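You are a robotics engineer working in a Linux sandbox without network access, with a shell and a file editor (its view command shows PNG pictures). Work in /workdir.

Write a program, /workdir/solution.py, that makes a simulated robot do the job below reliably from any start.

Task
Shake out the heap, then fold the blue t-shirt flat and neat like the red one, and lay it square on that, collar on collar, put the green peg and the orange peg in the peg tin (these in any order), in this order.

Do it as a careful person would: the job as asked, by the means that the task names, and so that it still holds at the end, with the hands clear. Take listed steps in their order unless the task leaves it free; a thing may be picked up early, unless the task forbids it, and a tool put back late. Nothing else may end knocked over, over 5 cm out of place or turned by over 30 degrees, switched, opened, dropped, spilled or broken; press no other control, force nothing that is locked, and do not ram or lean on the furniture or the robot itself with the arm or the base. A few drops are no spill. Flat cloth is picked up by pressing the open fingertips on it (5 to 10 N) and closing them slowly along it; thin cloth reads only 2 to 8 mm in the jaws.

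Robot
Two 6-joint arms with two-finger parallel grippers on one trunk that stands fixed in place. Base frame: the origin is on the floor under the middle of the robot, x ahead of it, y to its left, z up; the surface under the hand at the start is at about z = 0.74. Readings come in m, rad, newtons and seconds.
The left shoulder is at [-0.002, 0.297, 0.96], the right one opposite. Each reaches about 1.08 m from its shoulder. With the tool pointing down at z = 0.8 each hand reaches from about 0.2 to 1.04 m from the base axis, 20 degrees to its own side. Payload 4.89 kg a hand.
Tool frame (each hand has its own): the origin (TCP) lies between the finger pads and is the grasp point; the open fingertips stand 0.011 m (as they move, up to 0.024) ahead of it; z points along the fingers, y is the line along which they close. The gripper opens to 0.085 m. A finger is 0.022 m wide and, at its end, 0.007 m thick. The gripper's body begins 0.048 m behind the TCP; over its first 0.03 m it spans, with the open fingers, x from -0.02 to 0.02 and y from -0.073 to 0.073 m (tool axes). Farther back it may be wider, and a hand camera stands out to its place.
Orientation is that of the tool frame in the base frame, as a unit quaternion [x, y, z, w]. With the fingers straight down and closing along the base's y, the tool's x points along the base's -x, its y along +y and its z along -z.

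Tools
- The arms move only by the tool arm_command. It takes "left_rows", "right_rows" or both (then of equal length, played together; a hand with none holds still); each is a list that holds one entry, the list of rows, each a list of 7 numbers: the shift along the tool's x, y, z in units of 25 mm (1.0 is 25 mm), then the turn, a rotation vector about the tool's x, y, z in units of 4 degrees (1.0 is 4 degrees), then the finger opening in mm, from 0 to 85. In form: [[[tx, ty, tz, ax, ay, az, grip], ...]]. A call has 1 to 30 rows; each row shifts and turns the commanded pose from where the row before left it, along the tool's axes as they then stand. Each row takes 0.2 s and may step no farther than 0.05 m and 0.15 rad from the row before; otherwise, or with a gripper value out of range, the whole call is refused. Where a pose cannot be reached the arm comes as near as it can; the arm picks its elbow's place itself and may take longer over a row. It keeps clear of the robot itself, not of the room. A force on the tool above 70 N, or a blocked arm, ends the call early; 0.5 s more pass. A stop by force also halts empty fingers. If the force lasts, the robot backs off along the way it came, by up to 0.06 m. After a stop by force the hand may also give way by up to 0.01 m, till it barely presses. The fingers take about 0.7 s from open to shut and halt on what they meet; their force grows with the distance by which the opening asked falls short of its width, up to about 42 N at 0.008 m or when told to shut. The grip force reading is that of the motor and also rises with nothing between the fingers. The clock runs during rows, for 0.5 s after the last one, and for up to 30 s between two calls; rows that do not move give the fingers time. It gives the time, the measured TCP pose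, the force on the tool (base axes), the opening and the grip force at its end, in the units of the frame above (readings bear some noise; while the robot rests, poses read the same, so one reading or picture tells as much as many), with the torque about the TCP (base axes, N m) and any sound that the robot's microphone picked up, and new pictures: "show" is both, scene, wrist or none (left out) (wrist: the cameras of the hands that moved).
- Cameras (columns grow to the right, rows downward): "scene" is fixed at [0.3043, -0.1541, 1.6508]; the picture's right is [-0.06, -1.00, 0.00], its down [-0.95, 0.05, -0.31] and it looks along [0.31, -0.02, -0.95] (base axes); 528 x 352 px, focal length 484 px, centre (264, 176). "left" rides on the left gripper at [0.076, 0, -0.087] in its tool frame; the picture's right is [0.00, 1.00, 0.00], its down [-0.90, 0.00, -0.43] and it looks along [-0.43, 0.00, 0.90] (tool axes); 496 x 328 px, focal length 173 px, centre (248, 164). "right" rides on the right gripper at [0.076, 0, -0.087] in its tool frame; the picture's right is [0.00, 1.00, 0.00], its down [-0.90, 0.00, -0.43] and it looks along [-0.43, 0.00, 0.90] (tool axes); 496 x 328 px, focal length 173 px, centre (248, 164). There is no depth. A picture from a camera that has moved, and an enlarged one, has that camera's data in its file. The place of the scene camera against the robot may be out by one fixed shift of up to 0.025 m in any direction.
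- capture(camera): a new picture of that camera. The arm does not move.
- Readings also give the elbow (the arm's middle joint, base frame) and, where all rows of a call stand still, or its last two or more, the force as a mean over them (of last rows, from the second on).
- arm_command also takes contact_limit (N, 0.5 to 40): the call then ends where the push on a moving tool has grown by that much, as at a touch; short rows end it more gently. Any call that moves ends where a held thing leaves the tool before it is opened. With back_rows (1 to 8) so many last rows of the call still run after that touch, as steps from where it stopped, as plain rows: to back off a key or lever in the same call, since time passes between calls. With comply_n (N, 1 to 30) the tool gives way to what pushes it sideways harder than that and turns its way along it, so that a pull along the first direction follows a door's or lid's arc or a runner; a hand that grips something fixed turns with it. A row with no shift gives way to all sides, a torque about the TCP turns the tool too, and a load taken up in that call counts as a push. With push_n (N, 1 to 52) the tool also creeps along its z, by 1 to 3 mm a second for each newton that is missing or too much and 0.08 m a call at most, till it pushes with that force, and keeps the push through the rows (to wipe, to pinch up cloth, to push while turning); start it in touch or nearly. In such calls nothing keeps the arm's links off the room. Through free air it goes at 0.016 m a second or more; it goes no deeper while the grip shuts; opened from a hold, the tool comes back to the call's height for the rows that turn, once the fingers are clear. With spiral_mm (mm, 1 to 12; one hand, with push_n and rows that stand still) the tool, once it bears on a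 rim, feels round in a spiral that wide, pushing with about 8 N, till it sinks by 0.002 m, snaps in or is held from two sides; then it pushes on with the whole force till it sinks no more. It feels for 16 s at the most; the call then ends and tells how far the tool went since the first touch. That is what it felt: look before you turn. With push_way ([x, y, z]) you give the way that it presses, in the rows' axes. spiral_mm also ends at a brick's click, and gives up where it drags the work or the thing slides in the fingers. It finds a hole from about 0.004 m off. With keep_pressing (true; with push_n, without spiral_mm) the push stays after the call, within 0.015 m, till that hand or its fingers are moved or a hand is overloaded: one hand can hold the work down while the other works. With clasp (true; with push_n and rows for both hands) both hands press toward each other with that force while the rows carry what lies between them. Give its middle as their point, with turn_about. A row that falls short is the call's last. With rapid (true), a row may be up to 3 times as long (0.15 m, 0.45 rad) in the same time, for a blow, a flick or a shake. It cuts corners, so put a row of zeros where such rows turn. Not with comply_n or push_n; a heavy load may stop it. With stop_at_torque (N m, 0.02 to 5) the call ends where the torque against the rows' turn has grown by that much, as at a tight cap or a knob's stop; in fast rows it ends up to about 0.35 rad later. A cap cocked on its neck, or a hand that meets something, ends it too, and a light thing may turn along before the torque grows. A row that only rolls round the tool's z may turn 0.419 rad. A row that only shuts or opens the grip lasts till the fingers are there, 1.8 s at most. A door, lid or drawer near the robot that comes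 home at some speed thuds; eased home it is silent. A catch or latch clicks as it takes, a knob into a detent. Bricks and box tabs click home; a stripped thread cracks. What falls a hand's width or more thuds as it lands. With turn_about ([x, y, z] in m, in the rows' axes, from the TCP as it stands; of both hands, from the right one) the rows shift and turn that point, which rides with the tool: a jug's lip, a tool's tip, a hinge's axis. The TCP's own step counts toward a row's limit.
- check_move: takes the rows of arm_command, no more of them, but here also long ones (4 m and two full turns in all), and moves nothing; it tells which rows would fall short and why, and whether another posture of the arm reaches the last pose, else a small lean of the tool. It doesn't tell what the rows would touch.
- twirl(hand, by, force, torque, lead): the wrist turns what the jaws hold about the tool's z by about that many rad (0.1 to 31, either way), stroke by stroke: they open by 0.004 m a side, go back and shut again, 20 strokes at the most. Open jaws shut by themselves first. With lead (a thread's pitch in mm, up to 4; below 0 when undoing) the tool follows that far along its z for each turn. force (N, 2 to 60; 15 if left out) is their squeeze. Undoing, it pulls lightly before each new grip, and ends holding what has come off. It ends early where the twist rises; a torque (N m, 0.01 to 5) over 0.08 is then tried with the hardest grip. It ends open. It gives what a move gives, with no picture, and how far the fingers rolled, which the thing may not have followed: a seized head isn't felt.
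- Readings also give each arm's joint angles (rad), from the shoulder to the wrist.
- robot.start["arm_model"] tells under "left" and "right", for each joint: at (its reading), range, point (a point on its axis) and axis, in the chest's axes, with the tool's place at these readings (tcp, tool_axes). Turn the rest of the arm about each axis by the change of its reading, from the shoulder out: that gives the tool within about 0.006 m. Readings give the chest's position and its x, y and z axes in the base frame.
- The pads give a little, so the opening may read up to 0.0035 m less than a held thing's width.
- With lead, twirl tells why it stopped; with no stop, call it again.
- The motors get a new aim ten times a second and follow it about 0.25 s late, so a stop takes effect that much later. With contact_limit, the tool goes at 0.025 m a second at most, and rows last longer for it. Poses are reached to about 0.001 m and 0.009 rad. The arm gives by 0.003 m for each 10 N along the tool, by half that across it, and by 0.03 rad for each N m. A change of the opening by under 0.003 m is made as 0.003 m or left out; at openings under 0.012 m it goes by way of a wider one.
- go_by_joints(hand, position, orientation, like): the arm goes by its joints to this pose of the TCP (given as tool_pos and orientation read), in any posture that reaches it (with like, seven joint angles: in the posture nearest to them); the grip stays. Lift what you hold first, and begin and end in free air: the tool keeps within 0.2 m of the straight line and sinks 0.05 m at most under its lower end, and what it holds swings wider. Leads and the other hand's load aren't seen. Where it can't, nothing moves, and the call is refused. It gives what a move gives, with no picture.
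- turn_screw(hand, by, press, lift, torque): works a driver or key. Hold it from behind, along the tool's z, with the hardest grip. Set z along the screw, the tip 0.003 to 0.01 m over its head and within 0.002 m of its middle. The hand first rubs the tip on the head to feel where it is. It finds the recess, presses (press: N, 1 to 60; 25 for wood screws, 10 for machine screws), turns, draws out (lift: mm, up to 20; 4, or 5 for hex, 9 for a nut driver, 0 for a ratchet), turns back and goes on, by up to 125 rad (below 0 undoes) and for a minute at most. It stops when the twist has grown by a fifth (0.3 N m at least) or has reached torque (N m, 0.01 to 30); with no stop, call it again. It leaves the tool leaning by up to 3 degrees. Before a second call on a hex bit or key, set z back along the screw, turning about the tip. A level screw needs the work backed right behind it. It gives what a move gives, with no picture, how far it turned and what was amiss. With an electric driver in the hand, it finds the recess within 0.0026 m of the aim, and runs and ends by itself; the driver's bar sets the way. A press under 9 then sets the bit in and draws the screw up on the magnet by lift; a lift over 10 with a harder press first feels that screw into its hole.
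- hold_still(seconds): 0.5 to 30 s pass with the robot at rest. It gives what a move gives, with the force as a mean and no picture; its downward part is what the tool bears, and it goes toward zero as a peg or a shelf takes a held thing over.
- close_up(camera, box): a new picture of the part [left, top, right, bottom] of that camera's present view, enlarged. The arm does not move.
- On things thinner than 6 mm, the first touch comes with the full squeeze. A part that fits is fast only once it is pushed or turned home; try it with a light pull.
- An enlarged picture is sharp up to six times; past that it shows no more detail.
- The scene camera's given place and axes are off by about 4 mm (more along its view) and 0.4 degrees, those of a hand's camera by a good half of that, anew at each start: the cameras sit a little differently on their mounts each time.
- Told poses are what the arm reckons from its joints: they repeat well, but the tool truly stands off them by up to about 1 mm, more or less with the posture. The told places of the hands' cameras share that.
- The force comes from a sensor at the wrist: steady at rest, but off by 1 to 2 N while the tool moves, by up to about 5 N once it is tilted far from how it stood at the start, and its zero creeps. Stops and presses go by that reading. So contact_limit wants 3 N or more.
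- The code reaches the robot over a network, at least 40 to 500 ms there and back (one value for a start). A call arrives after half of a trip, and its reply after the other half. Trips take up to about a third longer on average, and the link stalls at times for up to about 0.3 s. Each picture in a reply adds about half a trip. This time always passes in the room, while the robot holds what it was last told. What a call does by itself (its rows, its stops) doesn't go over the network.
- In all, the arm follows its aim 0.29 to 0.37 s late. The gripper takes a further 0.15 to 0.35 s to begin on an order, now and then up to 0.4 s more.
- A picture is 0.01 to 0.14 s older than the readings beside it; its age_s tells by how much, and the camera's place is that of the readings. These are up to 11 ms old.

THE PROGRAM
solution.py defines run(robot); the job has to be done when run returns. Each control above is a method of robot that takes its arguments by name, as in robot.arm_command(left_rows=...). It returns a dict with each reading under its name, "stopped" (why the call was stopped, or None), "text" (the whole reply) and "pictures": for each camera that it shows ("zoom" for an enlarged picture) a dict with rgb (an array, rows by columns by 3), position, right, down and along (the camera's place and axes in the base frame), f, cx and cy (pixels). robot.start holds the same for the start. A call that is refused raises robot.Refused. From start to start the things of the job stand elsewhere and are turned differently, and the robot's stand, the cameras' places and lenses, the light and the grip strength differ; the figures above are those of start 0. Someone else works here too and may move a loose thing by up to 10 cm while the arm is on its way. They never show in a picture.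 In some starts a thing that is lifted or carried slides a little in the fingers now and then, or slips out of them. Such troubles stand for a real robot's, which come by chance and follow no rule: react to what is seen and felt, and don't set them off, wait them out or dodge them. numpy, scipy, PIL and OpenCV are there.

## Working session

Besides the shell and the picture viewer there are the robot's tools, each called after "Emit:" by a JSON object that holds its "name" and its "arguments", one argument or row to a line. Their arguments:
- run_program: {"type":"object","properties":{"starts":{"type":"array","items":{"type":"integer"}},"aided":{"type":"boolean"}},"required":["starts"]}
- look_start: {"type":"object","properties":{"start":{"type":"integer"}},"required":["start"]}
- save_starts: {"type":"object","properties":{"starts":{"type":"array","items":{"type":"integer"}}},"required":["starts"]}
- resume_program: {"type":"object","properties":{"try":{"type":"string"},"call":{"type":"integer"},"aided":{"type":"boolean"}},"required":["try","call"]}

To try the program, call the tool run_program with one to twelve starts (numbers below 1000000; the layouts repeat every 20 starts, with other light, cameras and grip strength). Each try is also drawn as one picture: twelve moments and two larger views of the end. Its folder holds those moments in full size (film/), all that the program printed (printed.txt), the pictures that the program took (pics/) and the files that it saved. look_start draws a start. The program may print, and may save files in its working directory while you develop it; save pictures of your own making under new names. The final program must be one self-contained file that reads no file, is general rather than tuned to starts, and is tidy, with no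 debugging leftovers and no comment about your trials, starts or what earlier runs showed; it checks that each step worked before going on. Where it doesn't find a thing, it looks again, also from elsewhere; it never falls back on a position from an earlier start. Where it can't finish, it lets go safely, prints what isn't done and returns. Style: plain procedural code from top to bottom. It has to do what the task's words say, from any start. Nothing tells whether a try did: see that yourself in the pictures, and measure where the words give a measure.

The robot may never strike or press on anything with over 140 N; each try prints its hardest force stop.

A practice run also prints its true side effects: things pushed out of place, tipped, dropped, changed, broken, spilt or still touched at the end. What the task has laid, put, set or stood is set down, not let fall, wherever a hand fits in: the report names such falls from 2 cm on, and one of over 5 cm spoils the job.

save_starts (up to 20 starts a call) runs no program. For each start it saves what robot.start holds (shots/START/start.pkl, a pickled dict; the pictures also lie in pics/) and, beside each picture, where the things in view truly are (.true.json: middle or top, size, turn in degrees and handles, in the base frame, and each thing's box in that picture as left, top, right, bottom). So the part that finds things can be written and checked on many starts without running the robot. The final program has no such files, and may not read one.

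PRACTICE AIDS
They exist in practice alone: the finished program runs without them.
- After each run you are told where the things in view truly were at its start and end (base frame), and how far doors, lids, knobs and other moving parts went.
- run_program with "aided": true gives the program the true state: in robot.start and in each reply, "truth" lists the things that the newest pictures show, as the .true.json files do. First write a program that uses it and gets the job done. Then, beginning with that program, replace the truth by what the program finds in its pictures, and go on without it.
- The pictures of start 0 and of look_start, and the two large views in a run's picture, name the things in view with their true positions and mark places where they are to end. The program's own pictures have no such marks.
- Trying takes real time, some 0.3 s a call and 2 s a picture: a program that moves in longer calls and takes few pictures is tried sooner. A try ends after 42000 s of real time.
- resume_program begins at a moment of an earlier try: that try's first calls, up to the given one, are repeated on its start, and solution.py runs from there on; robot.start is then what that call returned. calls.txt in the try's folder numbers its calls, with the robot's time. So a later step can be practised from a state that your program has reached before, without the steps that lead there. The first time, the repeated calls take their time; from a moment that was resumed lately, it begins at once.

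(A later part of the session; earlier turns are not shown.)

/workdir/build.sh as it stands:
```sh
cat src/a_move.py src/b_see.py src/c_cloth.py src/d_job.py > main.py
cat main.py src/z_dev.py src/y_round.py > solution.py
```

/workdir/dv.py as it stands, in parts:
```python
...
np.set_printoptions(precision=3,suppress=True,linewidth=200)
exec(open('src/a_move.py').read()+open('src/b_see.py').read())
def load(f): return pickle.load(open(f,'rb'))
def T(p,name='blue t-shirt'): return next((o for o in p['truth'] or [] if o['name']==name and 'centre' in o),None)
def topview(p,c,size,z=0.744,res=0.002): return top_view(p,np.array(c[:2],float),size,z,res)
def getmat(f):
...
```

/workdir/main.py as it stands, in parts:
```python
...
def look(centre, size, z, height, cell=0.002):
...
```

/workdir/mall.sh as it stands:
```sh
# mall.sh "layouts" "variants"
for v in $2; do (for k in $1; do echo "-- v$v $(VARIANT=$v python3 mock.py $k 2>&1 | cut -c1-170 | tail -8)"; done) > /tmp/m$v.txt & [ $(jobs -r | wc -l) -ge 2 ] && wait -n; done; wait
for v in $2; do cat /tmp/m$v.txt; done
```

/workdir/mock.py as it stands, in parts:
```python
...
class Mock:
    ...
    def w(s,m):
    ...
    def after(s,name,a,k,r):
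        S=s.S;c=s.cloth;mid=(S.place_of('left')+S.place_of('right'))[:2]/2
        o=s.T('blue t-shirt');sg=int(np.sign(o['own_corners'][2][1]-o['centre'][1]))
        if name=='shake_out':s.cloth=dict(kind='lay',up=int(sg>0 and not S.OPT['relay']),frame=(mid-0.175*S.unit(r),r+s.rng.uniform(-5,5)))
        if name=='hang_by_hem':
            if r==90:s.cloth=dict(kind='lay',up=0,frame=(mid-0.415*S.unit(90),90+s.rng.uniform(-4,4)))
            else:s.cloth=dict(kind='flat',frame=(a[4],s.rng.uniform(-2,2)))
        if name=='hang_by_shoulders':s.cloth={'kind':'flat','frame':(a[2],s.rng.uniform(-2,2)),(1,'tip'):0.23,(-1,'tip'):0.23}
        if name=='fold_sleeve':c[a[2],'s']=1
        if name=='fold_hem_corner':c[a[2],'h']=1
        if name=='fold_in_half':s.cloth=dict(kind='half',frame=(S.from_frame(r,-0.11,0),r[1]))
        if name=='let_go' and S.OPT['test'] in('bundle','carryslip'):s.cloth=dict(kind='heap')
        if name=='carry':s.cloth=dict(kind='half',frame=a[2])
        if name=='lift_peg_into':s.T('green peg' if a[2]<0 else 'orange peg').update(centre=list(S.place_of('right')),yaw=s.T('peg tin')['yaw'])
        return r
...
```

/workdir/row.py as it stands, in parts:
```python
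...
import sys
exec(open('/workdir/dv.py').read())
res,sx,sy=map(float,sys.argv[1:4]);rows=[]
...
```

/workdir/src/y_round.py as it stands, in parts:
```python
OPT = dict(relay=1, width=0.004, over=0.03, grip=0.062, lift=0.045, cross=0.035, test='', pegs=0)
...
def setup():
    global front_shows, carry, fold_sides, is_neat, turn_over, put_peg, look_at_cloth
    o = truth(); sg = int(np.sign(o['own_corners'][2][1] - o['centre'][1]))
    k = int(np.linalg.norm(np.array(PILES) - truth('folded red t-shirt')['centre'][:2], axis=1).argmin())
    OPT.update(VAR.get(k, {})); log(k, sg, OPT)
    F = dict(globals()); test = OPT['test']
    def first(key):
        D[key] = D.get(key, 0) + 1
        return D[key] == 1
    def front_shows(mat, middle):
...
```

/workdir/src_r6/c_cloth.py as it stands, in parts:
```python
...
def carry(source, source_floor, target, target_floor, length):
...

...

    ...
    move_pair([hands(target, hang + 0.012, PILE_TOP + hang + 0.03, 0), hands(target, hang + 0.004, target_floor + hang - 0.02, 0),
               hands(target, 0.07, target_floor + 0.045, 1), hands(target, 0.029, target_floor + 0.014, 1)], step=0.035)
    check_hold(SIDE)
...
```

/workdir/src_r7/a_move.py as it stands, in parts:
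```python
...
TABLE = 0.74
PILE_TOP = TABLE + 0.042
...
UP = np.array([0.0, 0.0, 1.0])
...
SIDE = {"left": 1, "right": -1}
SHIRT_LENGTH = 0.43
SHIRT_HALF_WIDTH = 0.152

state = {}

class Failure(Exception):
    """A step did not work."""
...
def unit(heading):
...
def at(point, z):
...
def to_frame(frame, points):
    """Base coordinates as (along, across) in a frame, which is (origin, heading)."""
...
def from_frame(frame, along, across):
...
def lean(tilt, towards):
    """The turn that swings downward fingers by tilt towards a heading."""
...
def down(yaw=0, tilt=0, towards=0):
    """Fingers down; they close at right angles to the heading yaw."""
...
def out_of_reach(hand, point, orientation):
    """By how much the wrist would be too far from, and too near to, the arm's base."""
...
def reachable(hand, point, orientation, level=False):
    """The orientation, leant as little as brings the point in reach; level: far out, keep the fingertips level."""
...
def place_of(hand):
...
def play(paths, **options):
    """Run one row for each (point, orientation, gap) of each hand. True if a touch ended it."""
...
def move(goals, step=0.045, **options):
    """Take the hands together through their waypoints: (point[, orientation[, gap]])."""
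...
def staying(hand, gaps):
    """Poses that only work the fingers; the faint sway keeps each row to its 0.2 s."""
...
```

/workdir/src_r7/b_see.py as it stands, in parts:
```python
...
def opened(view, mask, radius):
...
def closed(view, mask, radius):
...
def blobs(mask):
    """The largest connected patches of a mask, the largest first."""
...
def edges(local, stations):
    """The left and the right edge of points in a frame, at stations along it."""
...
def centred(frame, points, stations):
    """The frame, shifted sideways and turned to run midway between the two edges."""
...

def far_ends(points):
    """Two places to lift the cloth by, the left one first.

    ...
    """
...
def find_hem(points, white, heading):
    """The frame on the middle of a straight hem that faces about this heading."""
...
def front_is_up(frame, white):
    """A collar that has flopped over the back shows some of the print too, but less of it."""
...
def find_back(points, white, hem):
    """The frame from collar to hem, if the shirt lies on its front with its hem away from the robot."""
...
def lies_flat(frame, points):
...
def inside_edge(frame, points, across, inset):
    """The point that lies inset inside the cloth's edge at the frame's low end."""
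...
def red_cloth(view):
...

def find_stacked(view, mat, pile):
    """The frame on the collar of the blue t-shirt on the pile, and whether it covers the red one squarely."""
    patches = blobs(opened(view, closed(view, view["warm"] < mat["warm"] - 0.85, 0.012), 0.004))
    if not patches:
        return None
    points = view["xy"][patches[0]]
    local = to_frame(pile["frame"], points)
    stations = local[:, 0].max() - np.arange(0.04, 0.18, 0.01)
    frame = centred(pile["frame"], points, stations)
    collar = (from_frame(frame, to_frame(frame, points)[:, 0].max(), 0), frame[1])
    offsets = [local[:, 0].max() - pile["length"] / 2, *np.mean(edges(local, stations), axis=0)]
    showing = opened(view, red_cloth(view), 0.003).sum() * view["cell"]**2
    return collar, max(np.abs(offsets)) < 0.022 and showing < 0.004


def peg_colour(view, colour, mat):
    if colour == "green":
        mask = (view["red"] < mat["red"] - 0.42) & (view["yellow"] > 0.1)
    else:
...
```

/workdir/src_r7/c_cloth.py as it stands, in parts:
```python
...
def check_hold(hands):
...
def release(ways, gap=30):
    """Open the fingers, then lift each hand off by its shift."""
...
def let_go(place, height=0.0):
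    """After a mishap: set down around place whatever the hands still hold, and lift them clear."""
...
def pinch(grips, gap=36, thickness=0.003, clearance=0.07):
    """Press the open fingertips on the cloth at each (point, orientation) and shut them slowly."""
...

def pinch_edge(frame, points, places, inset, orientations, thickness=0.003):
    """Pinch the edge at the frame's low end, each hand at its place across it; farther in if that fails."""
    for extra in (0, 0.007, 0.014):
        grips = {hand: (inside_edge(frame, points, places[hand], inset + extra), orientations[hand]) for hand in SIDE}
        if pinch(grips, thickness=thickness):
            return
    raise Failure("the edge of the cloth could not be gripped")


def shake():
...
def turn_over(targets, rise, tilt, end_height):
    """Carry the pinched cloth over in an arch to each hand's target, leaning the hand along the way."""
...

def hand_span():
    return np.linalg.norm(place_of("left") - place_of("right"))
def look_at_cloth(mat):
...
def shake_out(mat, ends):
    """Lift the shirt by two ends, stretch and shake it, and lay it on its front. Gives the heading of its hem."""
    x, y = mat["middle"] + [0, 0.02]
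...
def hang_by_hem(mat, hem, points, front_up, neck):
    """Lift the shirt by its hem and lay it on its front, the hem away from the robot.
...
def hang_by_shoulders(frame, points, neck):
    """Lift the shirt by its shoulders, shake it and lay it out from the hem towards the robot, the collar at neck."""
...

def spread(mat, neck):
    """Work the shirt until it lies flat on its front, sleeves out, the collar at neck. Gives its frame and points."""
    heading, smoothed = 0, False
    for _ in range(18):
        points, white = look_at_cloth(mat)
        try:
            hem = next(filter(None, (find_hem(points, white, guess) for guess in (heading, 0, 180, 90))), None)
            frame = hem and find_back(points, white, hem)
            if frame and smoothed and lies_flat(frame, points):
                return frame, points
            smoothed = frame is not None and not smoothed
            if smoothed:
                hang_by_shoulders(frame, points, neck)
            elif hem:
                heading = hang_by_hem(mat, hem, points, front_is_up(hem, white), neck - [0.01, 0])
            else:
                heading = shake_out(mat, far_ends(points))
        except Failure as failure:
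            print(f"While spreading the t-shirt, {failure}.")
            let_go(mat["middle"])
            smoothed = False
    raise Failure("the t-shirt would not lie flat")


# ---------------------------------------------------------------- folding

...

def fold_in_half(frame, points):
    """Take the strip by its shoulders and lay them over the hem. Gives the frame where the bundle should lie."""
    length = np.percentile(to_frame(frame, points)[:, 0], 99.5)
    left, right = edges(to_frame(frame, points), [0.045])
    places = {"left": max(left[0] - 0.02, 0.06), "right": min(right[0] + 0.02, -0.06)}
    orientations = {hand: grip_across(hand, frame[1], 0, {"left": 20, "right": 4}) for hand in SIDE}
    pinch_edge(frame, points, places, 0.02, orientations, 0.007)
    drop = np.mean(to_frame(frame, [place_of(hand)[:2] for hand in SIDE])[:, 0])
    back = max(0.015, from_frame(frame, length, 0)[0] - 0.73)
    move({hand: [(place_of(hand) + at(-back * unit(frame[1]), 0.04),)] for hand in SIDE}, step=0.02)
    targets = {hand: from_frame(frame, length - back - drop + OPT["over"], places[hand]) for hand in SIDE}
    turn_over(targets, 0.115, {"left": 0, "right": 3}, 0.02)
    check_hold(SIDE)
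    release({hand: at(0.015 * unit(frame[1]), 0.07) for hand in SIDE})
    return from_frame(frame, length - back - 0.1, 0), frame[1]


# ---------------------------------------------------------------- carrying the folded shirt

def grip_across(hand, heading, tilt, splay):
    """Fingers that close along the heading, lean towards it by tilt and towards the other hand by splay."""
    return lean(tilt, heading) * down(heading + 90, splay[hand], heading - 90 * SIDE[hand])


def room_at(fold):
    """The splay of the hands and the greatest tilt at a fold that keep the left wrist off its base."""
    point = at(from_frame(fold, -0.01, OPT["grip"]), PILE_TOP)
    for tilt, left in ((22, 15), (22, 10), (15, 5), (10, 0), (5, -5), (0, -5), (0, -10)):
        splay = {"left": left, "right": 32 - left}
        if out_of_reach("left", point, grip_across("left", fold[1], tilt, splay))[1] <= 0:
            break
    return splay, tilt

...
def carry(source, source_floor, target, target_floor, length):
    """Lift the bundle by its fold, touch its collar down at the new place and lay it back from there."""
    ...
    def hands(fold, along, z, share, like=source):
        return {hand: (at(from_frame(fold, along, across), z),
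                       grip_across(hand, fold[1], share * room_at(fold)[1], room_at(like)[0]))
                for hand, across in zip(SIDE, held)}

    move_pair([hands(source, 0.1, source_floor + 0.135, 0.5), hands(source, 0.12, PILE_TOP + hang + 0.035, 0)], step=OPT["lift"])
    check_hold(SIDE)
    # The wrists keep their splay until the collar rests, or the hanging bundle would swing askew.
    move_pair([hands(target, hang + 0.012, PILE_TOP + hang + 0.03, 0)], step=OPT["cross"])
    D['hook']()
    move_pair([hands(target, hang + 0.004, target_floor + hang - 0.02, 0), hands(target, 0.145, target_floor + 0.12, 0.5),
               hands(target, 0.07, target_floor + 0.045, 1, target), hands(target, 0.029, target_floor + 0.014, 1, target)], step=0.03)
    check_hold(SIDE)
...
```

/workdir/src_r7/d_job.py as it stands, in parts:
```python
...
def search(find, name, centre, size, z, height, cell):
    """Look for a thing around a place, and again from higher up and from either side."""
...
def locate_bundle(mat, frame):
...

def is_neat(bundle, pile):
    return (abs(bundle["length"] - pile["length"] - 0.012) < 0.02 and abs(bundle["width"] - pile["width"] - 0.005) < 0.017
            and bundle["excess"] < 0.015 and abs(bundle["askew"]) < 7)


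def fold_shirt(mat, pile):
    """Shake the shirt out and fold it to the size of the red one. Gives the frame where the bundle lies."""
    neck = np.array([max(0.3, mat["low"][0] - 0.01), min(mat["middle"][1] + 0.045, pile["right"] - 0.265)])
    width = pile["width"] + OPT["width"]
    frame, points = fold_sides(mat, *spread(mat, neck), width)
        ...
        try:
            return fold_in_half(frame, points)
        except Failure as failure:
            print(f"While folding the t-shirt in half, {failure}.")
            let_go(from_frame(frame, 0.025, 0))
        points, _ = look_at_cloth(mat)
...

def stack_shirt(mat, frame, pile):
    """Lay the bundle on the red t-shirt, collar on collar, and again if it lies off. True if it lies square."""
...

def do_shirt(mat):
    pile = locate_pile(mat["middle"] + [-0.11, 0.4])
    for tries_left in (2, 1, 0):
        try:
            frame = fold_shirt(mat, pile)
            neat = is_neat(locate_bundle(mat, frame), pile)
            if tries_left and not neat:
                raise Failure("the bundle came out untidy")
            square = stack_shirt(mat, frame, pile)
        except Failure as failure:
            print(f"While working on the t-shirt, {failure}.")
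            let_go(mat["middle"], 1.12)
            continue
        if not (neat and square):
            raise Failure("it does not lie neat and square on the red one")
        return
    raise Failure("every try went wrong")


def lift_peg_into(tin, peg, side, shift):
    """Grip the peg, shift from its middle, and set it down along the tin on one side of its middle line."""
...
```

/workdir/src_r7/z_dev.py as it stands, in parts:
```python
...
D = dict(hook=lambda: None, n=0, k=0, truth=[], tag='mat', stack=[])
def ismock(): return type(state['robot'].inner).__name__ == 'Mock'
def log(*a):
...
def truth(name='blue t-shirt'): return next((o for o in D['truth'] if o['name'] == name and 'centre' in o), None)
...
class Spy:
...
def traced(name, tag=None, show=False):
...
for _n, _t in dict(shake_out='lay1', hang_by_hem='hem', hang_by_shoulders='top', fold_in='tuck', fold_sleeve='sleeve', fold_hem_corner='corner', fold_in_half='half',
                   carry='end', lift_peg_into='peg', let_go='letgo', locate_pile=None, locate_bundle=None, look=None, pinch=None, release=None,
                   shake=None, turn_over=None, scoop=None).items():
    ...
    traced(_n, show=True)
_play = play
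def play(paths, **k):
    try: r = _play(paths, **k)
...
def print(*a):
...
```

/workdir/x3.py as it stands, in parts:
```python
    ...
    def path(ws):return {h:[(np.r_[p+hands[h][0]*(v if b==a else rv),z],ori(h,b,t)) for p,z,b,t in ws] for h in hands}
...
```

```bash
cd /workdir; sed -n '100,135p' data/012_start309/log.txt | cut -c1-170; grep -h "shake_out/pinch" data/012_start30[679]/log.txt data/012_start319/log.txt | grep -v "o=39\|o=40" | sed 's/.*l:/l:/' | cut -c1-120 | awk '{printf "%s ", $0; print ""}' | grep -o "o=[0-9.]*" | paste - - | tr '\t\n' '/ '
```

```text
69 let_go/release t=199.6 l:[0.538 0.076 1.021] F[ 0  0 -1] o=35.8 r:[ 0.594 -0.425  1.132] F[0 0 1] o=35.8  
70 look t=201.2 l:[0.538 0.076 1.02 ] F[1 0 0] o=35.8 r:[ 0.594 -0.425  1.133] F[ 0 -1  1] o=85.1  
    seen letgo top 0.773 open 0.49
     find_hem -> None
     find_hem -> None
     find_hem -> None
     find_hem -> None
72 shake_out/pinch t=205.7 l:[ 0.664 -0.342  0.75 ] F[1 0 2] o=40.0 r:[ 0.673 -0.482  0.748] F[2 0 1] o=40.3  
73 shake_out/pinch t=214.8 l:[ 0.664 -0.346  0.747] F[-1  1  7] o=3.8 r:[ 0.673 -0.481  0.746] F[ 0 -1  7] o=7.7  
74 shake_out t=217.5 l:[ 0.587 -0.279  1.105] F[0 0 0] o=3.8 r:[ 0.588 -0.53   1.106] F[ 0 -1  0] o=0.0  stopped in row 10 (right hand): the held thing left the tool; the
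    TEXT time_s: 217.5 | left_tool_pos: [0.5864, -0.2686, 1.1268] | left_orientation: [0.691, 0.691, -0.15, 0.154] | left_ft_force: [0.3, -0.5, -0.4] | left_moment: [0.03
PRINT While spreading the t-shirt, a move was stopped: stopped in row 10 (right hand): the held thing left the tool; the commanded pose is now the measured one.
75 let_go t=220.3 l:[ 0.537 -0.298  0.801] F[1 0 1] o=3.8 r:[ 0.538 -0.549  0.801] F[1 0 1] o=0.0  
76 let_go t=222.5 l:[ 0.538 -0.298  0.773] F[0 0 4] o=3.8 r:[ 0.538 -0.549  0.77 ] F[ 2 -1  0] o=0.0  stopped in row 2 (left hand): the force on the tool changed by as mu
77 let_go/release t=226.0 l:[ 0.537 -0.298  0.851] F[ 1  0 -1] o=35.8 r:[ 0.538 -0.549  0.849] F[ 1 -1  0] o=35.8  
78 look t=229.9 l:[0.538 0.076 1.022] F[0 1 0] o=35.8 r:[ 0.593 -0.423  1.133] F[1 0 0] o=85.1  
    seen letgo top 0.823 open 0.17
     find_hem -> None
     find_hem -> None
     find_hem -> None
     find_hem -> None
80 shake_out/pinch t=234.7 l:[ 0.602 -0.197  0.749] F[1 0 1] o=40.0 r:[ 0.501 -0.36   0.749] F[ 1 -2  1] o=40.0  
81 shake_out/pinch t=244.9 l:[ 0.602 -0.199  0.744] F[ 1 -1  8] o=6.1 r:[ 0.502 -0.358  0.744] F[ 0 -2  6] o=5.1  
82 shake_out t=247.8 l:[ 0.589 -0.28   1.105] F[ 1 -1 -1] o=4.8 r:[ 0.588 -0.529  1.107] F[0 0 0] o=4.5  
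83 shake_out t=249.5 l:[ 0.588 -0.252  1.107] F[1 0 0] o=4.8 r:[ 0.588 -0.556  1.108] F[ 0 -1  0] o=0.0  stopped in row 1 (right hand): the held thing left the tool; the 
84 shake_out/shake t=252.0 l:[ 0.588 -0.252  1.107] F[ 0 -1  0] o=4.8 r:[ 0.588 -0.557  1.108] F[2 0 0] o=0.0  
PRINT While spreading the t-shirt, the cloth slipped out of the fingers.
85 let_go t=254.7 l:[ 0.538 -0.271  0.8  ] F[0 0 1] o=4.8 r:[ 0.539 -0.575  0.8  ] F[ 1 -1  1] o=0.0  
86 let_go t=257.5 l:[ 0.539 -0.271  0.761] F[0 0 5] o=4.8 r:[ 0.538 -0.575  0.757] F[ 1 -1  1] o=0.0  stopped in row 2 (left hand): the force on the tool changed by as mu
87 let_go/release t=261.2 l:[ 0.539 -0.272  0.839] F[ 1  0 -1] o=35.5 r:[ 0.539 -0.576  0.837] F[ 1 -1  0] o=35.8  
88 look t=264.6 l:[0.537 0.076 1.021] F[ 1  0 -1] o=35.5 r:[ 0.594 -0.425  1.133] F[ 1 -1  0] o=85.1  
    seen letgo top 0.819 open 0.18
     find_hem -> None
     find_hem -> None
     find_hem -> None
     find_hem -> None
o=7.9/o=5.9 o=6.8/o=6.8 o=6.4/o=6.8 o=5.3/o=7.3 o=5.3/o=7.7 o=5.3/o=7.7 o=5.3/o=7.9 o=4.8/o=6.8 o=7.5/o=4.0 o=8.5/o=2.9 o=4.0/o=3.6 o=8.5/o=4.0 o=4.0/o=7.5 o=3.6/o=7.5 o=2.9/o=7.2 o=4.5/o=6.4 o=3.8/o=7.7 o=6.1/o=5.1 o=4.5/o=4.8 o=4.5/o=4.8 o=6.1/o=5.1 o=5.1/o=4.5 o=2.6/o=3.5 o=6.5/o=6.5 o=6.0/o=7.7 o=6.5/o=3.2 o=3.2/o=3.2 o=3.6/o=3.6 o=2.4/o=6.0 
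```

```bash
cd /workdir; python3 - <<'E'
import re
def sub(path,a,b):
    s=open(path).read();assert s.count(a)==1,(path,a[:50],s.count(a));open(path,'w').write(s.replace(a,b))
def func(path,name,new):
    s=open(path).read();m=re.search(rf'^def {name}\(.*?(?=^def |^# -----|\Z)',s,re.S|re.M);assert m,name
    tail='' if m.end()==len(s) else '\n\n'
    open(path,'w').write(s[:m.start()]+(new.strip('\n')+'\n'+tail if new else '')+s[m.end():])
B,C,Dj='src/b_see.py','src/c_cloth.py','src/d_job.py'
func(B,'far_ends','''
def far_ends(points, trailing):
    """Two places to lift the cloth by, the left one first.

    For a heap they are the ends of its longest diameter. Where it has hung, the part that hung lowest
    is a corner; that lies towards the heading trailing, and is paired with the end farthest from it.
    """
    hull = cv2.convexHull(points.astype(np.float32))[:, 0]
    distances = np.linalg.norm(hull[:, None] - hull[None], axis=2)
    first = np.argmax(distances.max(1) if trailing is None else hull @ unit(trailing))
    ends = hull[[first, distances[first].argmax()]]
    return sorted([points[np.linalg.norm(points - end, axis=1) < 0.038].mean(0) for end in ends], key=lambda p: -p[1])
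''')
func(C,'pinch_edge','''
def pinch_edge(frame, points, places, inset, orientations, thickness=0.003):
    """Pinch the edge at the frame's low end, each hand at its place across it; farther in if that fails."""
    for extra in (0, 0.007, 0.014):
        grips = {hand: (inside_edge(frame, points, places[hand], inset + extra), orientations[hand]) for hand in places}
        if pinch(grips, thickness=thickness):
            return
    raise Failure("the edge of the cloth could not be gripped")
''')
func(C,'spread','''
def spread(mat, neck):
    """Work the shirt until it lies flat on its front, sleeves out, the collar at neck. Gives its frame and points."""
    hung_by, heading = None, 0
    for _ in range(18):
        points, white = look_at_cloth(mat)
        try:
            hem = next(filter(None, (find_hem(points, white, guess) for guess in (heading, 0, 180, 90))), None)
            frame = hem and find_back(points, white, hem)
            if frame and hung_by == "shoulders" and lies_flat(frame, points):
                return frame, points
            if frame and hung_by != "shoulders":
                hang_by_shoulders(frame, points, neck)
                hung_by, heading = "shoulders", 0
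            elif hem and (hung_by != "hem" or heading != 0 or front_is_up(hem, white)):
                hung_by, heading = "hem", hang_by_hem(mat, hem, points, front_is_up(hem, white), neck - [0.01, 0])
            else:
                trailing = hung_by and heading + 180 * (hung_by == "hem")
                hung_by, heading = "ends", shake_out(mat, far_ends(points, trailing))
        except Failure as failure:
            print(f"While spreading the t-shirt, {failure}.")
            let_go(mat["middle"])
            hung_by = None
    raise Failure("the t-shirt would not lie flat")
''')
func(C,'fold_in_half','''
def fold_in_half(frame, points):
    """Take the strip by its shoulders and lay them over the hem. Gives the frame where the bundle should lie."""
    length = np.percentile(to_frame(frame, points)[:, 0], 99.5)
    middle = np.mean(edges(to_frame(frame, points), [0.045]))
    # Upright fingers catch all the layers, so one hand grips after the other and then leans out of its way.
    for hand, splay in (("left", 22), ("right", 4)):
        pinch_edge(frame, points, {hand: middle + SIDE[hand] * GRIP_ACROSS}, 0.022, {hand: down(frame[1] + 90)}, 0.007)
        move({hand: [(place_of(hand) + 0.006 * UP,), (place_of(hand) + 0.008 * UP, grip_across(hand, frame[1], 0, splay))]})
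    drops, places = to_frame(frame, [place_of(hand)[:2] for hand in SIDE]).T
    back = max(0.015, from_frame(frame, length, 0)[0] - 0.73)
    move({hand: [(place_of(hand) + at(-back * unit(frame[1]), 0.032),)] for hand in SIDE}, step=0.02)
    targets = {hand: from_frame(frame, length - back - drop + 0.03, place) for hand, drop, place in zip(SIDE, drops, places)}
    turn_over(targets, 0.115, {"left": 0, "right": 3}, 0.02)
    check_hold(SIDE)
    release({hand: at(0.015 * unit(frame[1]), 0.07) for hand in SIDE})
    return from_frame(frame, length - back - 0.1, 0), frame[1]
''')
func(C,'grip_across','')
sub(C,'def hand_span():','''def grip_across(hand, heading, tilt, splay):
    """Fingers that close along the heading, lean towards it by tilt and towards the other hand by splay."""
    return lean(tilt, heading) * down(heading + 90, splay, heading - 90 * SIDE[hand])


def hand_span():''')
s=open(C).read()
s=s.replace('OPT["grip"]','GRIP_ACROSS').replace(', step=OPT["lift"])',', step=0.035)').replace('step=OPT["cross"]','step=0.03').replace("    D['hook']()\n",'')
s=s.replace('''        splay = {"left": left, "right": 32 - left}
        if out_of_reach("left", point, grip_across("left", fold[1], tilt, splay))[1] <= 0:
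            break
    return splay, tilt''','''        if out_of_reach("left", point, grip_across("left", fold[1], tilt, left))[1] <= 0:
            break
    return {"left": left, "right": 32 - left}, tilt''')
s=s.replace('''        orientation = reachable(hand, at(from_frame(fold, -0.012, side * GRIP_ACROSS), floor), grip_across(hand, fold[1], tilt, splay))
''','''        orientation = reachable(hand, at(from_frame(fold, -0.012, side * GRIP_ACROSS), floor),
                                grip_across(hand, fold[1], tilt, splay[hand]))
''').replace('room_at(like)[0]))','room_at(like)[0][hand]))')
s=s.replace('''lay it on its front. Gives the heading of its hem."""''','''lay it on its front. Gives the heading of its free end."""''')
open(C,'w').write(s)
sub('src/a_move.py','SHIRT_HALF_WIDTH = 0.152\n','SHIRT_HALF_WIDTH = 0.152\nGRIP_ACROSS = 0.062\n')
sub(Dj,'pile["width"] + OPT["width"]','pile["width"] - 0.003')
sub(Dj,'let_go(from_frame(frame, 0.025, 0))','let_go(from_frame(frame, 0.04, 0))')
E
cat > /tmp/e2.py <<'E'
exec(open('/workdir/dv.py').read())
mm=lambda a:np.round(np.array(a)*1000).astype(int)
for d in sorted(glob.glob('data/01[012]_start*')):
    fs=sorted(glob.glob(d+'/k*.pkl'));M=getmat(fs[0])
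    for f in fs:
        if not f.endswith('_end.pkl'):continue
        p=load(f);o=T(p)
        if not o or o['centre'][2]<0.78:continue
        r=T(p,'folded red t-shirt');F=(np.array(r['centre'][:2]),r['yaw']+90);V=topview(p,r['centre'],(0.36,0.4),PILE_TOP+0.012,0.0015)
        P=V['xy'][blobs(opened(V,closed(V,V['warm']<M['warm']-0.85,0.012),0.004))[0]];L=to_frame(F,P)
        st=L[:,0].max()-np.arange(0.04,0.18,0.01);l,rr=edges(L,st);C=centred(F,P,st);K=to_frame(C,P);a,b=edges(K,st)
        print(f[8:-4],'collar',mm(L[:,0].max()-0.1075),'mid',mm(abs((l+rr)/2).max()),'reach',mm(abs(L[:,1]).max()),'w',mm(np.median(a-b)),'wmax',mm(np.ptp(K[:,1])),'exc',mm(abs(K[:,1]).max()-np.median(a-b)/2),'hd',round(C[1]-F[1]),'red',round(opened(V,red_cloth(V),0.003).sum()*0.15**2))
E
python3 /tmp/e2.py
```

```text
_start262/k16_end collar -4 mid 6 reach 102 w 181 wmax 193 exc 6 hd -1 red 0
_start270/k14_end collar 0 mid 14 reach 111 w 190 wmax 206 exc 12 hd 3 red 1
_start273/k15_end collar 35 mid 9 reach 100 w 162 wmax 194 exc 20 hd -1 red 9
_start274/k15_end collar -6 mid 3 reach 106 w 203 wmax 211 exc 4 hd 2 red 0
_start283/k17_end collar 2 mid 15 reach 121 w 204 wmax 215 exc 5 hd 6 red 0
_start288/k16_end collar -5 mid 6 reach 99 w 187 wmax 195 exc 5 hd 1 red 1
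_start290/k16_end collar 0 mid 14 reach 116 w 189 wmax 204 exc 9 hd 5 red 0
_start293/k15_end collar 2 mid 8 reach 100 w 185 wmax 193 exc 5 hd 3 red 0
_start295/k16_end collar -4 mid 5 reach 105 w 196 wmax 203 exc 4 hd 4 red 2
_start295/k20_end collar -2 mid 10 reach 124 w 219 wmax 233 exc 11 hd 5 red 0
_start296/k16_end collar 1 mid 10 reach 108 w 187 wmax 197 exc 6 hd 5 red 2
_start297/k16_end collar 5 mid 9 reach 107 w 193 wmax 199 exc 4 hd 2 red 0
_start299/k17_end collar 0 mid 20 reach 114 w 176 wmax 188 exc 6 hd 8 red 0
_start300/k18_end collar 7 mid 7 reach 103 w 191 wmax 205 exc 7 hd 3 red 0
_start301/k18_end collar 10 mid 10 reach 104 w 191 wmax 200 exc 5 hd 4 red 0
_start303/k17_end collar 4 mid 10 reach 110 w 191 wmax 205 exc 7 hd 0 red 0
_start310/k17_end collar 4 mid 3 reach 101 w 192 wmax 202 exc 6 hd 1 red 0
_start311/k18_end collar 0 mid 11 reach 116 w 203 wmax 209 exc 4 hd 4 red 1
_start313/k17_end collar 6 mid 7 reach 107 w 192 wmax 202 exc 6 hd 5 red 1
_start316/k17_end collar 6 mid 5 reach 102 w 185 wmax 196 exc 6 hd -1 red 0
_start317/k17_end collar 15 mid 8 reach 105 w 194 wmax 206 exc 6 hd 6 red 0
```

```bash
cd /workdir; cat > ed.py <<'E'
import re
def sub(path,a,b):
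    s=open(path).read();assert s.count(a)==1,(path,a[:50],s.count(a));open(path,'w').write(s.replace(a,b))
def func(path,name,new):
    s=open(path).read();m=re.search(rf'^def {name}\(.*?(?=^def |^# -----|\Z)',s,re.S|re.M);assert m,name
    tail='' if m.end()==len(s) else '\n\n'
    open(path,'w').write(s[:m.start()]+(new.strip('\n')+'\n'+tail if new else '')+s[m.end():])
A,B,C,Dj='src/a_move.py','src/b_see.py','src/c_cloth.py','src/d_job.py'
E
python3 - <<'E'
exec(open('ed.py').read())
func(B,'find_stacked','''
def find_stacked(view, mat, pile):
    """The frame on the collar of the blue t-shirt on the pile, and whether it lies neat and square on the red one."""
    patches = blobs(opened(view, closed(view, view["warm"] < mat["warm"] - 0.85, 0.012), 0.004))
    if not patches:
        return None
    points = view["xy"][patches[0]]
    on_pile = to_frame(pile["frame"], points)
    stations = on_pile[:, 0].max() - np.arange(0.04, 0.18, 0.01)
    frame = centred(pile["frame"], points, stations)
    local = to_frame(frame, points)
    left, right = edges(local, stations)
    square = (abs(on_pile[:, 0].max() - pile["length"] / 2) < 0.025
              and abs(on_pile[:, 1]).max() - pile["width"] / 2 < 0.033
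              and abs(local[:, 1]).max() - np.median(left - right) / 2 < 0.017
              and opened(view, red_cloth(view), 0.003).sum() * view["cell"]**2 < 0.004)
    return (from_frame(frame, local[:, 0].max(), 0), frame[1]), square
''')
func(Dj,'is_neat','''
def is_neat(bundle, pile):
    return (-0.008 < bundle["length"] - pile["length"] < 0.032 and -0.014 < bundle["width"] - pile["width"] < 0.022
            and bundle["excess"] < 0.015 and abs(bundle["askew"]) < 7)
''')
func(Dj,'stack_shirt','''
def stack_shirt(mat, bundle, pile, take_back):
    """Lay the bundle on the red t-shirt, collar on collar. True if it lies well; if not, it may be taken back."""
    length = bundle["length"]
    carry(bundle["frame"], TABLE, (from_frame(pile["frame"], -length / 2, 0), pile["frame"][1]), PILE_TOP, length)
    collar, square = search(lambda view: find_stacked(view, mat, pile), "the folded t-shirt",
                            pile["frame"][0], (0.36, 0.4), PILE_TOP + 0.012, 0.42, 0.0015)
    if take_back and not square:
        print("The t-shirt lies badly on the pile; it goes back to the mat.")
        carry((from_frame(collar, 0.006 - length, 0), collar[1]), PILE_TOP, bundle["frame"], TABLE, length)
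    return square
''')
func(Dj,'do_shirt','''
def do_shirt(mat):
    pile, folded_at = locate_pile(mat["middle"] + [-0.11, 0.4]), None
    for tries_left in reversed(range(6)):
        try:
            frame, folded_at = folded_at or fold_shirt(mat, pile), None
            pile = locate_pile(pile["frame"][0])
            bundle = locate_bundle(mat, frame)
            if not is_neat(bundle, pile):
                raise Failure("it does not lie neatly folded")
            folded_at = frame
            if stack_shirt(mat, bundle, pile, take_back=tries_left > 1):
                return
            if tries_left <= 1:
                break
        except Failure as failure:
            print(f"While working on the t-shirt, {failure}.")
            let_go(mat["middle"], 1.12)
    raise Failure("it does not lie neat and square on the red one")
''')
sub('src/z_dev.py',"locate_pile=None, locate_bundle=None, ","")
sub('src/z_dev.py',"_play = play\n","""_locate_pile = locate_pile
def locate_pile(c):
    tag, D['tag'] = D['tag'], 'pile'
    try: return _locate_pile(c)
    finally: D['tag'] = tag
traced('far_ends', show=True)
_play = play
""")
E
cat > src/y_round.py <<'E'


OPT = dict(relay=1, test='', pegs=0)
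PILES = [(0.456, -0.006), (0.35, 0.056), (0.413, -0.013), (0.363, 0.067), (0.461, 0.009), (0.406, 0.001), (0.409, 0.037), (0.412, 0.018), (0.42, -0.02), (0.414, -0.053),
         (0.351, 0.117), (0.358, 0.083), (0.457, 0.037), (0.355, -0.054), (0.414, -0.01), (0.359, -0.035), (0.356, -0.001), (0.462, -0.071), (0.455, 0.02), (0.398, -0.041)]
VAR = {9: dict(test='halfslip'), 14: dict(test='back'), 15: dict(test='back'), 2: dict(test='back'), 18: dict(test='scramble', seed=1), 13: dict(test='scramble', seed=2), 5: dict(test='scramble', seed=3),
       10: dict(test='scramble', seed=4)}
def setup():
    global front_shows, carry, fold_sides, is_neat, turn_over, put_peg, look_at_cloth, find_stacked, spread
    o = truth(); sg = int(np.sign(o['own_corners'][2][1] - o['centre'][1]))
    k = int(np.linalg.norm(np.array(PILES) - truth('folded red t-shirt')['centre'][:2], axis=1).argmin())
    OPT.update(VAR.get(k, {})); log(k, sg, OPT)
    F = dict(globals()); test = OPT['test']
    def first(key):
        D[key] = D.get(key, 0) + 1
        return D[key] == 1
    def front_shows(mat, middle):
        return sg > 0 if ismock() else F['front_shows'](mat, middle)
    def drop(hand):
        play({hand: staying(hand, [20] * 5 + [0] * 4)}); raise Failure('TEST')
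    def find_stacked(*a):
        r = F['find_stacked'](*a)
        return r and (r[0], r[1] and test != 'back')
    def is_neat(*a): return F['is_neat'](*a) and (test != 'back' or first('neat'))
    def spread(mat, neck):
        if test == 'scramble' and first('scramble') and not ismock():
            rng = np.random.default_rng(OPT['seed']); points, _ = F['look_at_cloth'](mat)
            if pinch({'right': (points.mean(0) + 0.06 * unit(rng.uniform(0, 360)), down(0))}, 40, 0.03, 0.1):
                move({'right': [(at(mat['middle'], 1.15),), (at(mat['middle'], 1.15), down(rng.choice([-80, 80]))), (at(mat['middle'] + 0.05 * unit(rng.uniform(0, 360)), 0.84),)]})
                release({'right': 0.08 * UP})
        D['t0'] = state['reply']['time_s']
        r = F['spread'](mat, neck); D['t0'] = 1e9
        builtins.print('flat at', state['reply']['time_s'])
        if test == 'back' and not first('spread'): raise StopIteration
        return r
    def look_at_cloth(mat):
        r = F['look_at_cloth'](mat)
        if state['reply']['time_s'] > D['t0'] + 300: raise StopIteration
        return r
    def turn_over(targets, *a):
        if test == 'halfslip' and len(targets) == 2 and first('slip'):
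            move({h: [(place_of(h) + [0.05, 0, 0.08],), (place_of(h) + [0.15, 0, 0.11],)] for h in SIDE}); drop('right')
        F['turn_over'](targets, *a)
    def put_peg(*a):
        if not OPT['pegs']: raise StopIteration
        F['put_peg'](*a)
E
sed -i "s/if name=='let_go' and S.OPT\['test'\] in('bundle','carryslip')/if name=='let_go' and S.OPT['test'] in('bundle','carryslip','back')/" mock.py
sh build.sh; bash mall.sh "0 1 2 3 4 5 6 7 8 9 10 11 12 13 14 15 16 17 18 19" "0" | grep -v "^Done\|test over\|flat at" | sed 's/np.float64//; s/array//'
```

```text
   !!! call 67 fold_in_half/pinch arms near each other 0.021 (6, 3) l[ 0.357 -0.31   0.779] r[ 0.35  -0.443  0.773]
   !!! call 68 fold_in_half/pinch arms near each other 0.021 (6, 3) l[ 0.357 -0.31   0.779] r[ 0.35  -0.443  0.773]
   !!! call 69 fold_in_half arms near each other 0.023 (6, 3) l[ 0.357 -0.31   0.779] r[ 0.35  -0.443  0.779]
   !!! call 81 carry left link4 side table [0.338 0.076 0.871]
time 214 calls 85 ((0.003), 'left', 4, ([0.338, 0.076, 0.871]), 'carry')
-- v0 ===== 1
   !!! call 59 fold_in_half/pinch arms near each other 0.023 (6, 3) l[ 0.332 -0.226  0.779] r[ 0.329 -0.358  0.782]
   !!! call 60 fold_in_half/pinch arms near each other 0.020 (6, 3) l[ 0.332 -0.226  0.779] r[ 0.329 -0.358  0.774]
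   !!! call 61 fold_in_half arms near each other 0.022 (6, 3) l[ 0.332 -0.226  0.779] r[ 0.329 -0.358  0.78 ]
time 190 calls 77 ((0.049), 'left', 4, ([0.243, 0.127, 0.877]), 'carry')
-- v0    !!! call 67 fold_in_half/pinch arms near each other 0.021 (6, 3) l[ 0.333 -0.31   0.779] r[ 0.328 -0.443  0.774]
   !!! call 68 fold_in_half/pinch arms near each other 0.021 (6, 3) l[ 0.333 -0.31   0.779] r[ 0.328 -0.443  0.774]
   !!! call 69 fold_in_half arms near each other 0.023 (6, 3) l[ 0.333 -0.31   0.779] r[ 0.328 -0.443  0.78 ]
The t-shirt lies badly on the pile; it goes back to the mat.
While working on the t-shirt, it does not lie neatly folded.
time 342 calls 132 ((0.005), 'left', 4, ([0.291, 0.07 , 0.866]), 'carry/scoop')
-- v0 ===== 3
   !!! call 67 fold_in_half/pinch arms near each other 0.023 (6, 3) l[ 0.329 -0.214  0.779] r[ 0.328 -0.347  0.782]
   !!! call 68 fold_in_half/pinch arms near each other 0.021 (6, 3) l[ 0.329 -0.214  0.779] r[ 0.328 -0.347  0.774]
   !!! call 69 fold_in_half arms near each other 0.022 (6, 3) l[ 0.329 -0.214  0.779] r[ 0.328 -0.347  0.78 ]
time 212 calls 85 ((0.042), 'left', 4, ([0.253, 0.135, 0.877]), 'carry')
-- v0 ===== 4
   !!! call 67 fold_in_half/pinch arms near each other 0.022 (6, 3) l[ 0.357 -0.273  0.779] r[ 0.35  -0.406  0.773]
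   !!! call 68 fold_in_half/pinch arms near each other 0.022 (6, 3) l[ 0.357 -0.273  0.779] r[ 0.35  -0.406  0.773]
   !!! call 69 fold_in_half arms near each other 0.024 (6, 3) l[ 0.357 -0.273  0.779] r[ 0.35  -0.406  0.779]
time 213 calls 85 ((0.033), 'left', 4, ([0.343, 0.091, 0.871]), 'carry')
-- v0 ===== 5
   !!! call 67 fold_in_half/pinch arms near each other 0.021 (6, 3) l[ 0.331 -0.287  0.779] r[ 0.331 -0.42   0.774]
   !!! call 68 fold_in_half/pinch arms near each other 0.021 (6, 3) l[ 0.331 -0.287  0.779] r[ 0.331 -0.42   0.774]
   !!! call 69 fold_in_half arms near each other 0.023 (6, 3) l[ 0.331 -0.287  0.779] r[ 0.331 -0.42   0.78 ]
time 213 calls 85 ((0.032), 'left', 4, ([0.296, 0.093, 0.871]), 'carry')
-- v0 ===== 6
   !!! call 59 fold_in_half/pinch arms near each other 0.024 (6, 3) l[ 0.331 -0.258  0.779] r[ 0.33  -0.391  0.782]
   !!! call 60 fold_in_half/pinch arms near each other 0.021 (6, 3) l[ 0.331 -0.258  0.779] r[ 0.33  -0.391  0.774]
   !!! call 61 fold_in_half arms near each other 0.023 (6, 3) l[ 0.331 -0.258  0.779] r[ 0.33  -0.391  0.78 ]
time 191 calls 77 ((0.069), 'left', 4, ([0.281, 0.103, 0.871]), 'carry')
-- v0 ===== 7
   !!! call 59 fold_in_half/pinch arms near each other 0.024 (6, 3) l[ 0.329 -0.268  0.779] r[ 0.332 -0.401  0.782]
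   !!! call 60 fold_in_half/pinch arms near each other 0.021 (6, 3) l[ 0.329 -0.268  0.779] r[ 0.332 -0.401  0.774]
   !!! call 61 fold_in_half arms near each other 0.023 (6, 3) l[ 0.329 -0.268  0.779] r[ 0.332 -0.401  0.78 ]
time 191 calls 77 ((0.026), 'left', 4, ([0.299, 0.1  , 0.873]), 'carry')
-- v0 ===== 8
   !!! call 67 fold_in_half/pinch arms near each other 0.023 (6, 3) l[ 0.329 -0.309  0.779] r[ 0.33  -0.442  0.782]
   !!! call 68 fold_in_half/pinch arms near each other 0.020 (6, 3) l[ 0.329 -0.309  0.779] r[ 0.33  -0.442  0.774]
   !!! call 69 fold_in_half arms near each other 0.022 (6, 3) l[ 0.329 -0.309  0.779] r[ 0.33  -0.442  0.78 ]
time 214 calls 85 ((0.015), 'left', 4, ([0.302, 0.062, 0.871]), 'carry')
-- v0    !!! call 61 fold_in_half arms near each other 0.020 (6, 3) l[ 0.329 -0.343  0.779] r[ 0.332 -0.476  0.78 ]
While folding the t-shirt in half, TEST.
   !!! call 73 fold_in_half/pinch arms near each other 0.021 (6, 3) l[ 0.329 -0.343  0.779] r[ 0.332 -0.476  0.782]
   !!! call 74 fold_in_half/pinch arms near each other 0.018 (6, 3) l[ 0.329 -0.343  0.779] r[ 0.332 -0.476  0.774]
   !!! call 75 fold_in_half arms near each other 0.020 (6, 3) l[ 0.329 -0.343  0.779] r[ 0.332 -0.476  0.78 ]
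time 223 calls 91 ((0.053), 'left', 4, ([0.29 , 0.021, 0.871]), 'carry')
-- v0 ===== 10
   !!! call 59 fold_in_half/pinch arms near each other 0.024 (6, 3) l[ 0.327 -0.169  0.779] r[ 0.332 -0.302  0.781]
   !!! call 60 fold_in_half/pinch arms near each other 0.022 (6, 3) l[ 0.327 -0.169  0.779] r[ 0.332 -0.302  0.773]
   !!! call 61 fold_in_half arms near each other 0.024 (6, 3) l[ 0.327 -0.169  0.779] r[ 0.332 -0.302  0.779]
time 188 calls 77 ((0.059), 'left', 4, ([0.255, 0.167, 0.879]), 'carry')
-- v0 ===== 11
   !!! call 67 fold_in_half/pinch arms near each other 0.023 (6, 3) l[ 0.334 -0.21   0.779] r[ 0.328 -0.342  0.782]
   !!! call 68 fold_in_half/pinch arms near each other 0.020 (6, 3) l[ 0.334 -0.21   0.779] r[ 0.328 -0.342  0.774]
   !!! call 69 fold_in_half arms near each other 0.022 (6, 3) l[ 0.334 -0.21   0.779] r[ 0.328 -0.342  0.78 ]
time 213 calls 85 ((0.038), 'left', 4, ([0.254, 0.139, 0.879]), 'carry')
-- v0 ===== 12
   !!! call 59 fold_in_half/pinch arms near each other 0.024 (6, 3) l[ 0.355 -0.259  0.779] r[ 0.352 -0.392  0.781]
   !!! call 60 fold_in_half/pinch arms near each other 0.022 (6, 3) l[ 0.355 -0.259  0.779] r[ 0.352 -0.392  0.773]
   !!! call 61 fold_in_half arms near each other 0.024 (6, 3) l[ 0.355 -0.259  0.779] r[ 0.352 -0.392  0.779]
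time 190 calls 77 ((0.015), 'left', 4, ([0.334, 0.112, 0.871]), 'carry')
-- v0 ===== 13
   !!! call 59 fold_in_half/pinch arms near each other 0.021 (6, 3) l[ 0.327 -0.339  0.779] r[ 0.332 -0.472  0.782]
   !!! call 60 fold_in_half/pinch arms near each other 0.018 (6, 3) l[ 0.327 -0.339  0.779] r[ 0.332 -0.472  0.774]
   !!! call 61 fold_in_half arms near each other 0.020 (6, 3) l[ 0.327 -0.339  0.779] r[ 0.332 -0.472  0.78 ]
time 189 calls 77 ((0.04), 'left', 4, ([0.241, 0.034, 0.871]), 'carry')
-- v0    !!! call 59 fold_in_half/pinch arms near each other 0.023 (6, 3) l[ 0.329 -0.309  0.779] r[ 0.33  -0.442  0.782]
   !!! call 60 fold_in_half/pinch arms near each other 0.020 (6, 3) l[ 0.329 -0.309  0.779] r[ 0.33  -0.442  0.774]
   !!! call 61 fold_in_half arms near each other 0.022 (6, 3) l[ 0.329 -0.309  0.779] r[ 0.33  -0.442  0.78 ]
The t-shirt lies badly on the pile; it goes back to the mat.
While working on the t-shirt, it does not lie neatly folded.
time 294 calls 116 ((0.004), 'left', 4, ([0.292, 0.072, 0.866]), 'carry/scoop')
-- v0    !!! call 59 fold_in_half/pinch arms near each other 0.022 (6, 3) l[ 0.33  -0.327  0.779] r[ 0.331 -0.461  0.782]
   !!! call 60 fold_in_half/pinch arms near each other 0.019 (6, 3) l[ 0.33  -0.327  0.779] r[ 0.331 -0.461  0.774]
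   !!! call 61 fold_in_half arms near each other 0.022 (6, 3) l[ 0.33  -0.327  0.779] r[ 0.331 -0.461  0.78 ]
The t-shirt lies badly on the pile; it goes back to the mat.
While working on the t-shirt, it does not lie neatly folded.
time 294 calls 116 ((0.072), 'left', 5, ([0.32 , 0.132, 0.927]), 'carry/scoop')
-- v0 ===== 16
   !!! call 59 fold_in_half/pinch arms near each other 0.024 (6, 3) l[ 0.332 -0.291  0.779] r[ 0.329 -0.424  0.782]
   !!! call 60 fold_in_half/pinch arms near each other 0.021 (6, 3) l[ 0.332 -0.291  0.779] r[ 0.329 -0.424  0.774]
   !!! call 61 fold_in_half arms near each other 0.023 (6, 3) l[ 0.332 -0.291  0.779] r[ 0.329 -0.424  0.78 ]
time 190 calls 77 ((0.053), 'left', 4, ([0.231, 0.07 , 0.871]), 'carry')
-- v0 ===== 17
   !!! call 67 fold_in_half/pinch arms near each other 0.021 (6, 3) l[ 0.355 -0.36   0.779] r[ 0.352 -0.493  0.781]
   !!! call 68 fold_in_half/pinch arms near each other 0.018 (6, 3) l[ 0.355 -0.36   0.779] r[ 0.352 -0.493  0.773]
   !!! call 69 fold_in_half arms near each other 0.020 (6, 3) l[ 0.355 -0.36   0.779] r[ 0.352 -0.493  0.779]
time 215 calls 85 ((0.006), 'left', 4, ([0.353, 0.023, 0.871]), 'carry')
-- v0 ===== 18
   !!! call 59 fold_in_half/pinch arms near each other 0.024 (6, 3) l[ 0.355 -0.265  0.779] r[ 0.352 -0.398  0.781]
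   !!! call 60 fold_in_half/pinch arms near each other 0.022 (6, 3) l[ 0.355 -0.265  0.779] r[ 0.352 -0.398  0.773]
   !!! call 61 fold_in_half arms near each other 0.024 (6, 3) l[ 0.355 -0.265  0.779] r[ 0.352 -0.398  0.779]
time 191 calls 77 ((0.026), 'left', 4, ([0.336, 0.099, 0.871]), 'carry')
-- v0 ===== 19
   !!! call 67 fold_in_half/pinch arms near each other 0.020 (6, 3) l[ 0.331 -0.324  0.779] r[ 0.328 -0.457  0.774]
   !!! call 68 fold_in_half/pinch arms near each other 0.020 (6, 3) l[ 0.331 -0.324  0.779] r[ 0.328 -0.457  0.774]
   !!! call 69 fold_in_half arms near each other 0.022 (6, 3) l[ 0.331 -0.324  0.779] r[ 0.328 -0.457  0.78 ]
time 214 calls 85 ((0.034), 'left', 4, ([0.28 , 0.041, 0.871]), 'carry')
```

```bash
cd /workdir; python3 - <<'E'
exec(open('ed.py').read())
sub(C,'(("left", 22), ("right", 4))','(("left", 25), ("right", 4))')
sub(C,'[(place_of(hand) + 0.006 * UP,), (place_of(hand) + 0.008 * UP, grip_across(hand, frame[1], 0, splay))]','[(place_of(hand) + 0.007 * UP, grip_across(hand, frame[1], 0, splay))]')
E
sh build.sh; NEAR=0.024 bash mall.sh "0 1 9 13 17 19" "0" | grep -v "^Done\|test over\|flat at" | sed 's/np.float64//; s/array//' | cut -c1-130
cat > /tmp/k3.py <<'E'
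import sys,os;sys.path.insert(0,'/workdir');os.environ['NEAR']='0.022'
import importlib,numpy as np,solution as S,mock,collections
rng=np.random.default_rng(0);cnt=0
for i in range(40):
    k=int(rng.choice([0,10,13,17,9,1]));m=mock.Mock(k,verbose=False);m.S=S
    S.state.update(robot=S.Spy(m),reply=m.start,gap={h:85 for h in S.SIDE})
    S.front_shows=lambda *a:True
    o=np.round((np.array(m.T('peg tin')['centre'][:2])-[0.655,0.035])/0.05)*0.05+[0.585,-0.425]
    mat=dict(middle=o);S.look(o,(0.54,0.62),0.745,0.51)
    c=o+rng.uniform(-0.05,0.05,2)+[0,0.02];a=rng.uniform(0,180);L=rng.uniform(0.2,0.44)
    ends=[c+L/2*S.unit(a),c-L/2*S.unit(a)]
    try:S.shake_out(mat,ends)
    except S.Failure as f:m.warn.append((0,str(f)))
    if m.warn:cnt+=1;print(k,round(a),round(L,2),np.round(ends,2).ravel(),[w[1][:60] for w in m.warn[:2]],m.warn[0][0])
print(cnt)
E
python3 /tmp/k3.py
```

```text
-- v0 ===== 0
   !!! call 81 carry left link4 side table [0.338 0.076 0.871]
time 214 calls 85 ((0.003), 'left', 4, ([0.338, 0.076, 0.871]), 'carry')
-- v0 ===== 1
time 190 calls 77 ((0.049), 'left', 4, ([0.243, 0.127, 0.877]), 'carry')
-- v0 ===== 9
While folding the t-shirt in half, TEST.
time 223 calls 91 ((0.053), 'left', 4, ([0.29 , 0.021, 0.871]), 'carry')
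-- v0 ===== 13
time 189 calls 77 ((0.04), 'left', 4, ([0.241, 0.034, 0.871]), 'carry')
-- v0 ===== 17
time 215 calls 85 ((0.006), 'left', 4, ([0.353, 0.023, 0.871]), 'carry')
-- v0 ===== 19
time 214 calls 85 ((0.034), 'left', 4, ([0.28 , 0.041, 0.871]), 'carry')
0 22 0.36 [ 0.74 -0.38  0.41 -0.52] ['left short of pose [ 0.744 -0.365  0.777] by 0.022 q=[ 0.55 ', 'left short of pose [ 0.744 -0.365  0.769] by 0.036 q=[ 0.55 '] 3
17 36 0.43 [ 0.74 -0.31  0.39 -0.56] ['left link6 basket [ 0.736 -0.188  0.809]', 'left link6 basket [ 0.736 -0.188  0.801]'] 3
1 155 0.44 [ 0.33 -0.26  0.73 -0.44] ['right link4 leaflet [ 0.748 -0.452  0.842]', 'right link5 leaflet [ 0.732 -0.445  0.762]'] 3
1 175 0.41 [ 0.32 -0.32  0.74 -0.36] ['arms near each other -0.000 (3, 0) l[ 0.32  -0.322  0.892] r', 'right link4 leaflet [ 0.761 -0.36   0.865]'] 3
9 5 0.37 [ 0.74 -0.38  0.37 -0.41] ['left link1 basket [ 0.743 -0.01   0.849]', 'left link2 basket [ 0.743 -0.01   0.849]'] 3
0 47 0.26 [ 0.72 -0.31  0.54 -0.49] ['left link6 basket [ 0.718 -0.186  0.813]', 'left link6 basket [ 0.718 -0.186  0.813]'] 3
17 158 0.39 [ 0.38 -0.41  0.75 -0.56] ['arms near each other 0.003 (2, 0) l[ 0.379 -0.412  0.855] r[', 'arms near each other 0.012 (2, 0) l[ 0.379 -0.412  0.772] r['] 3
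7
```

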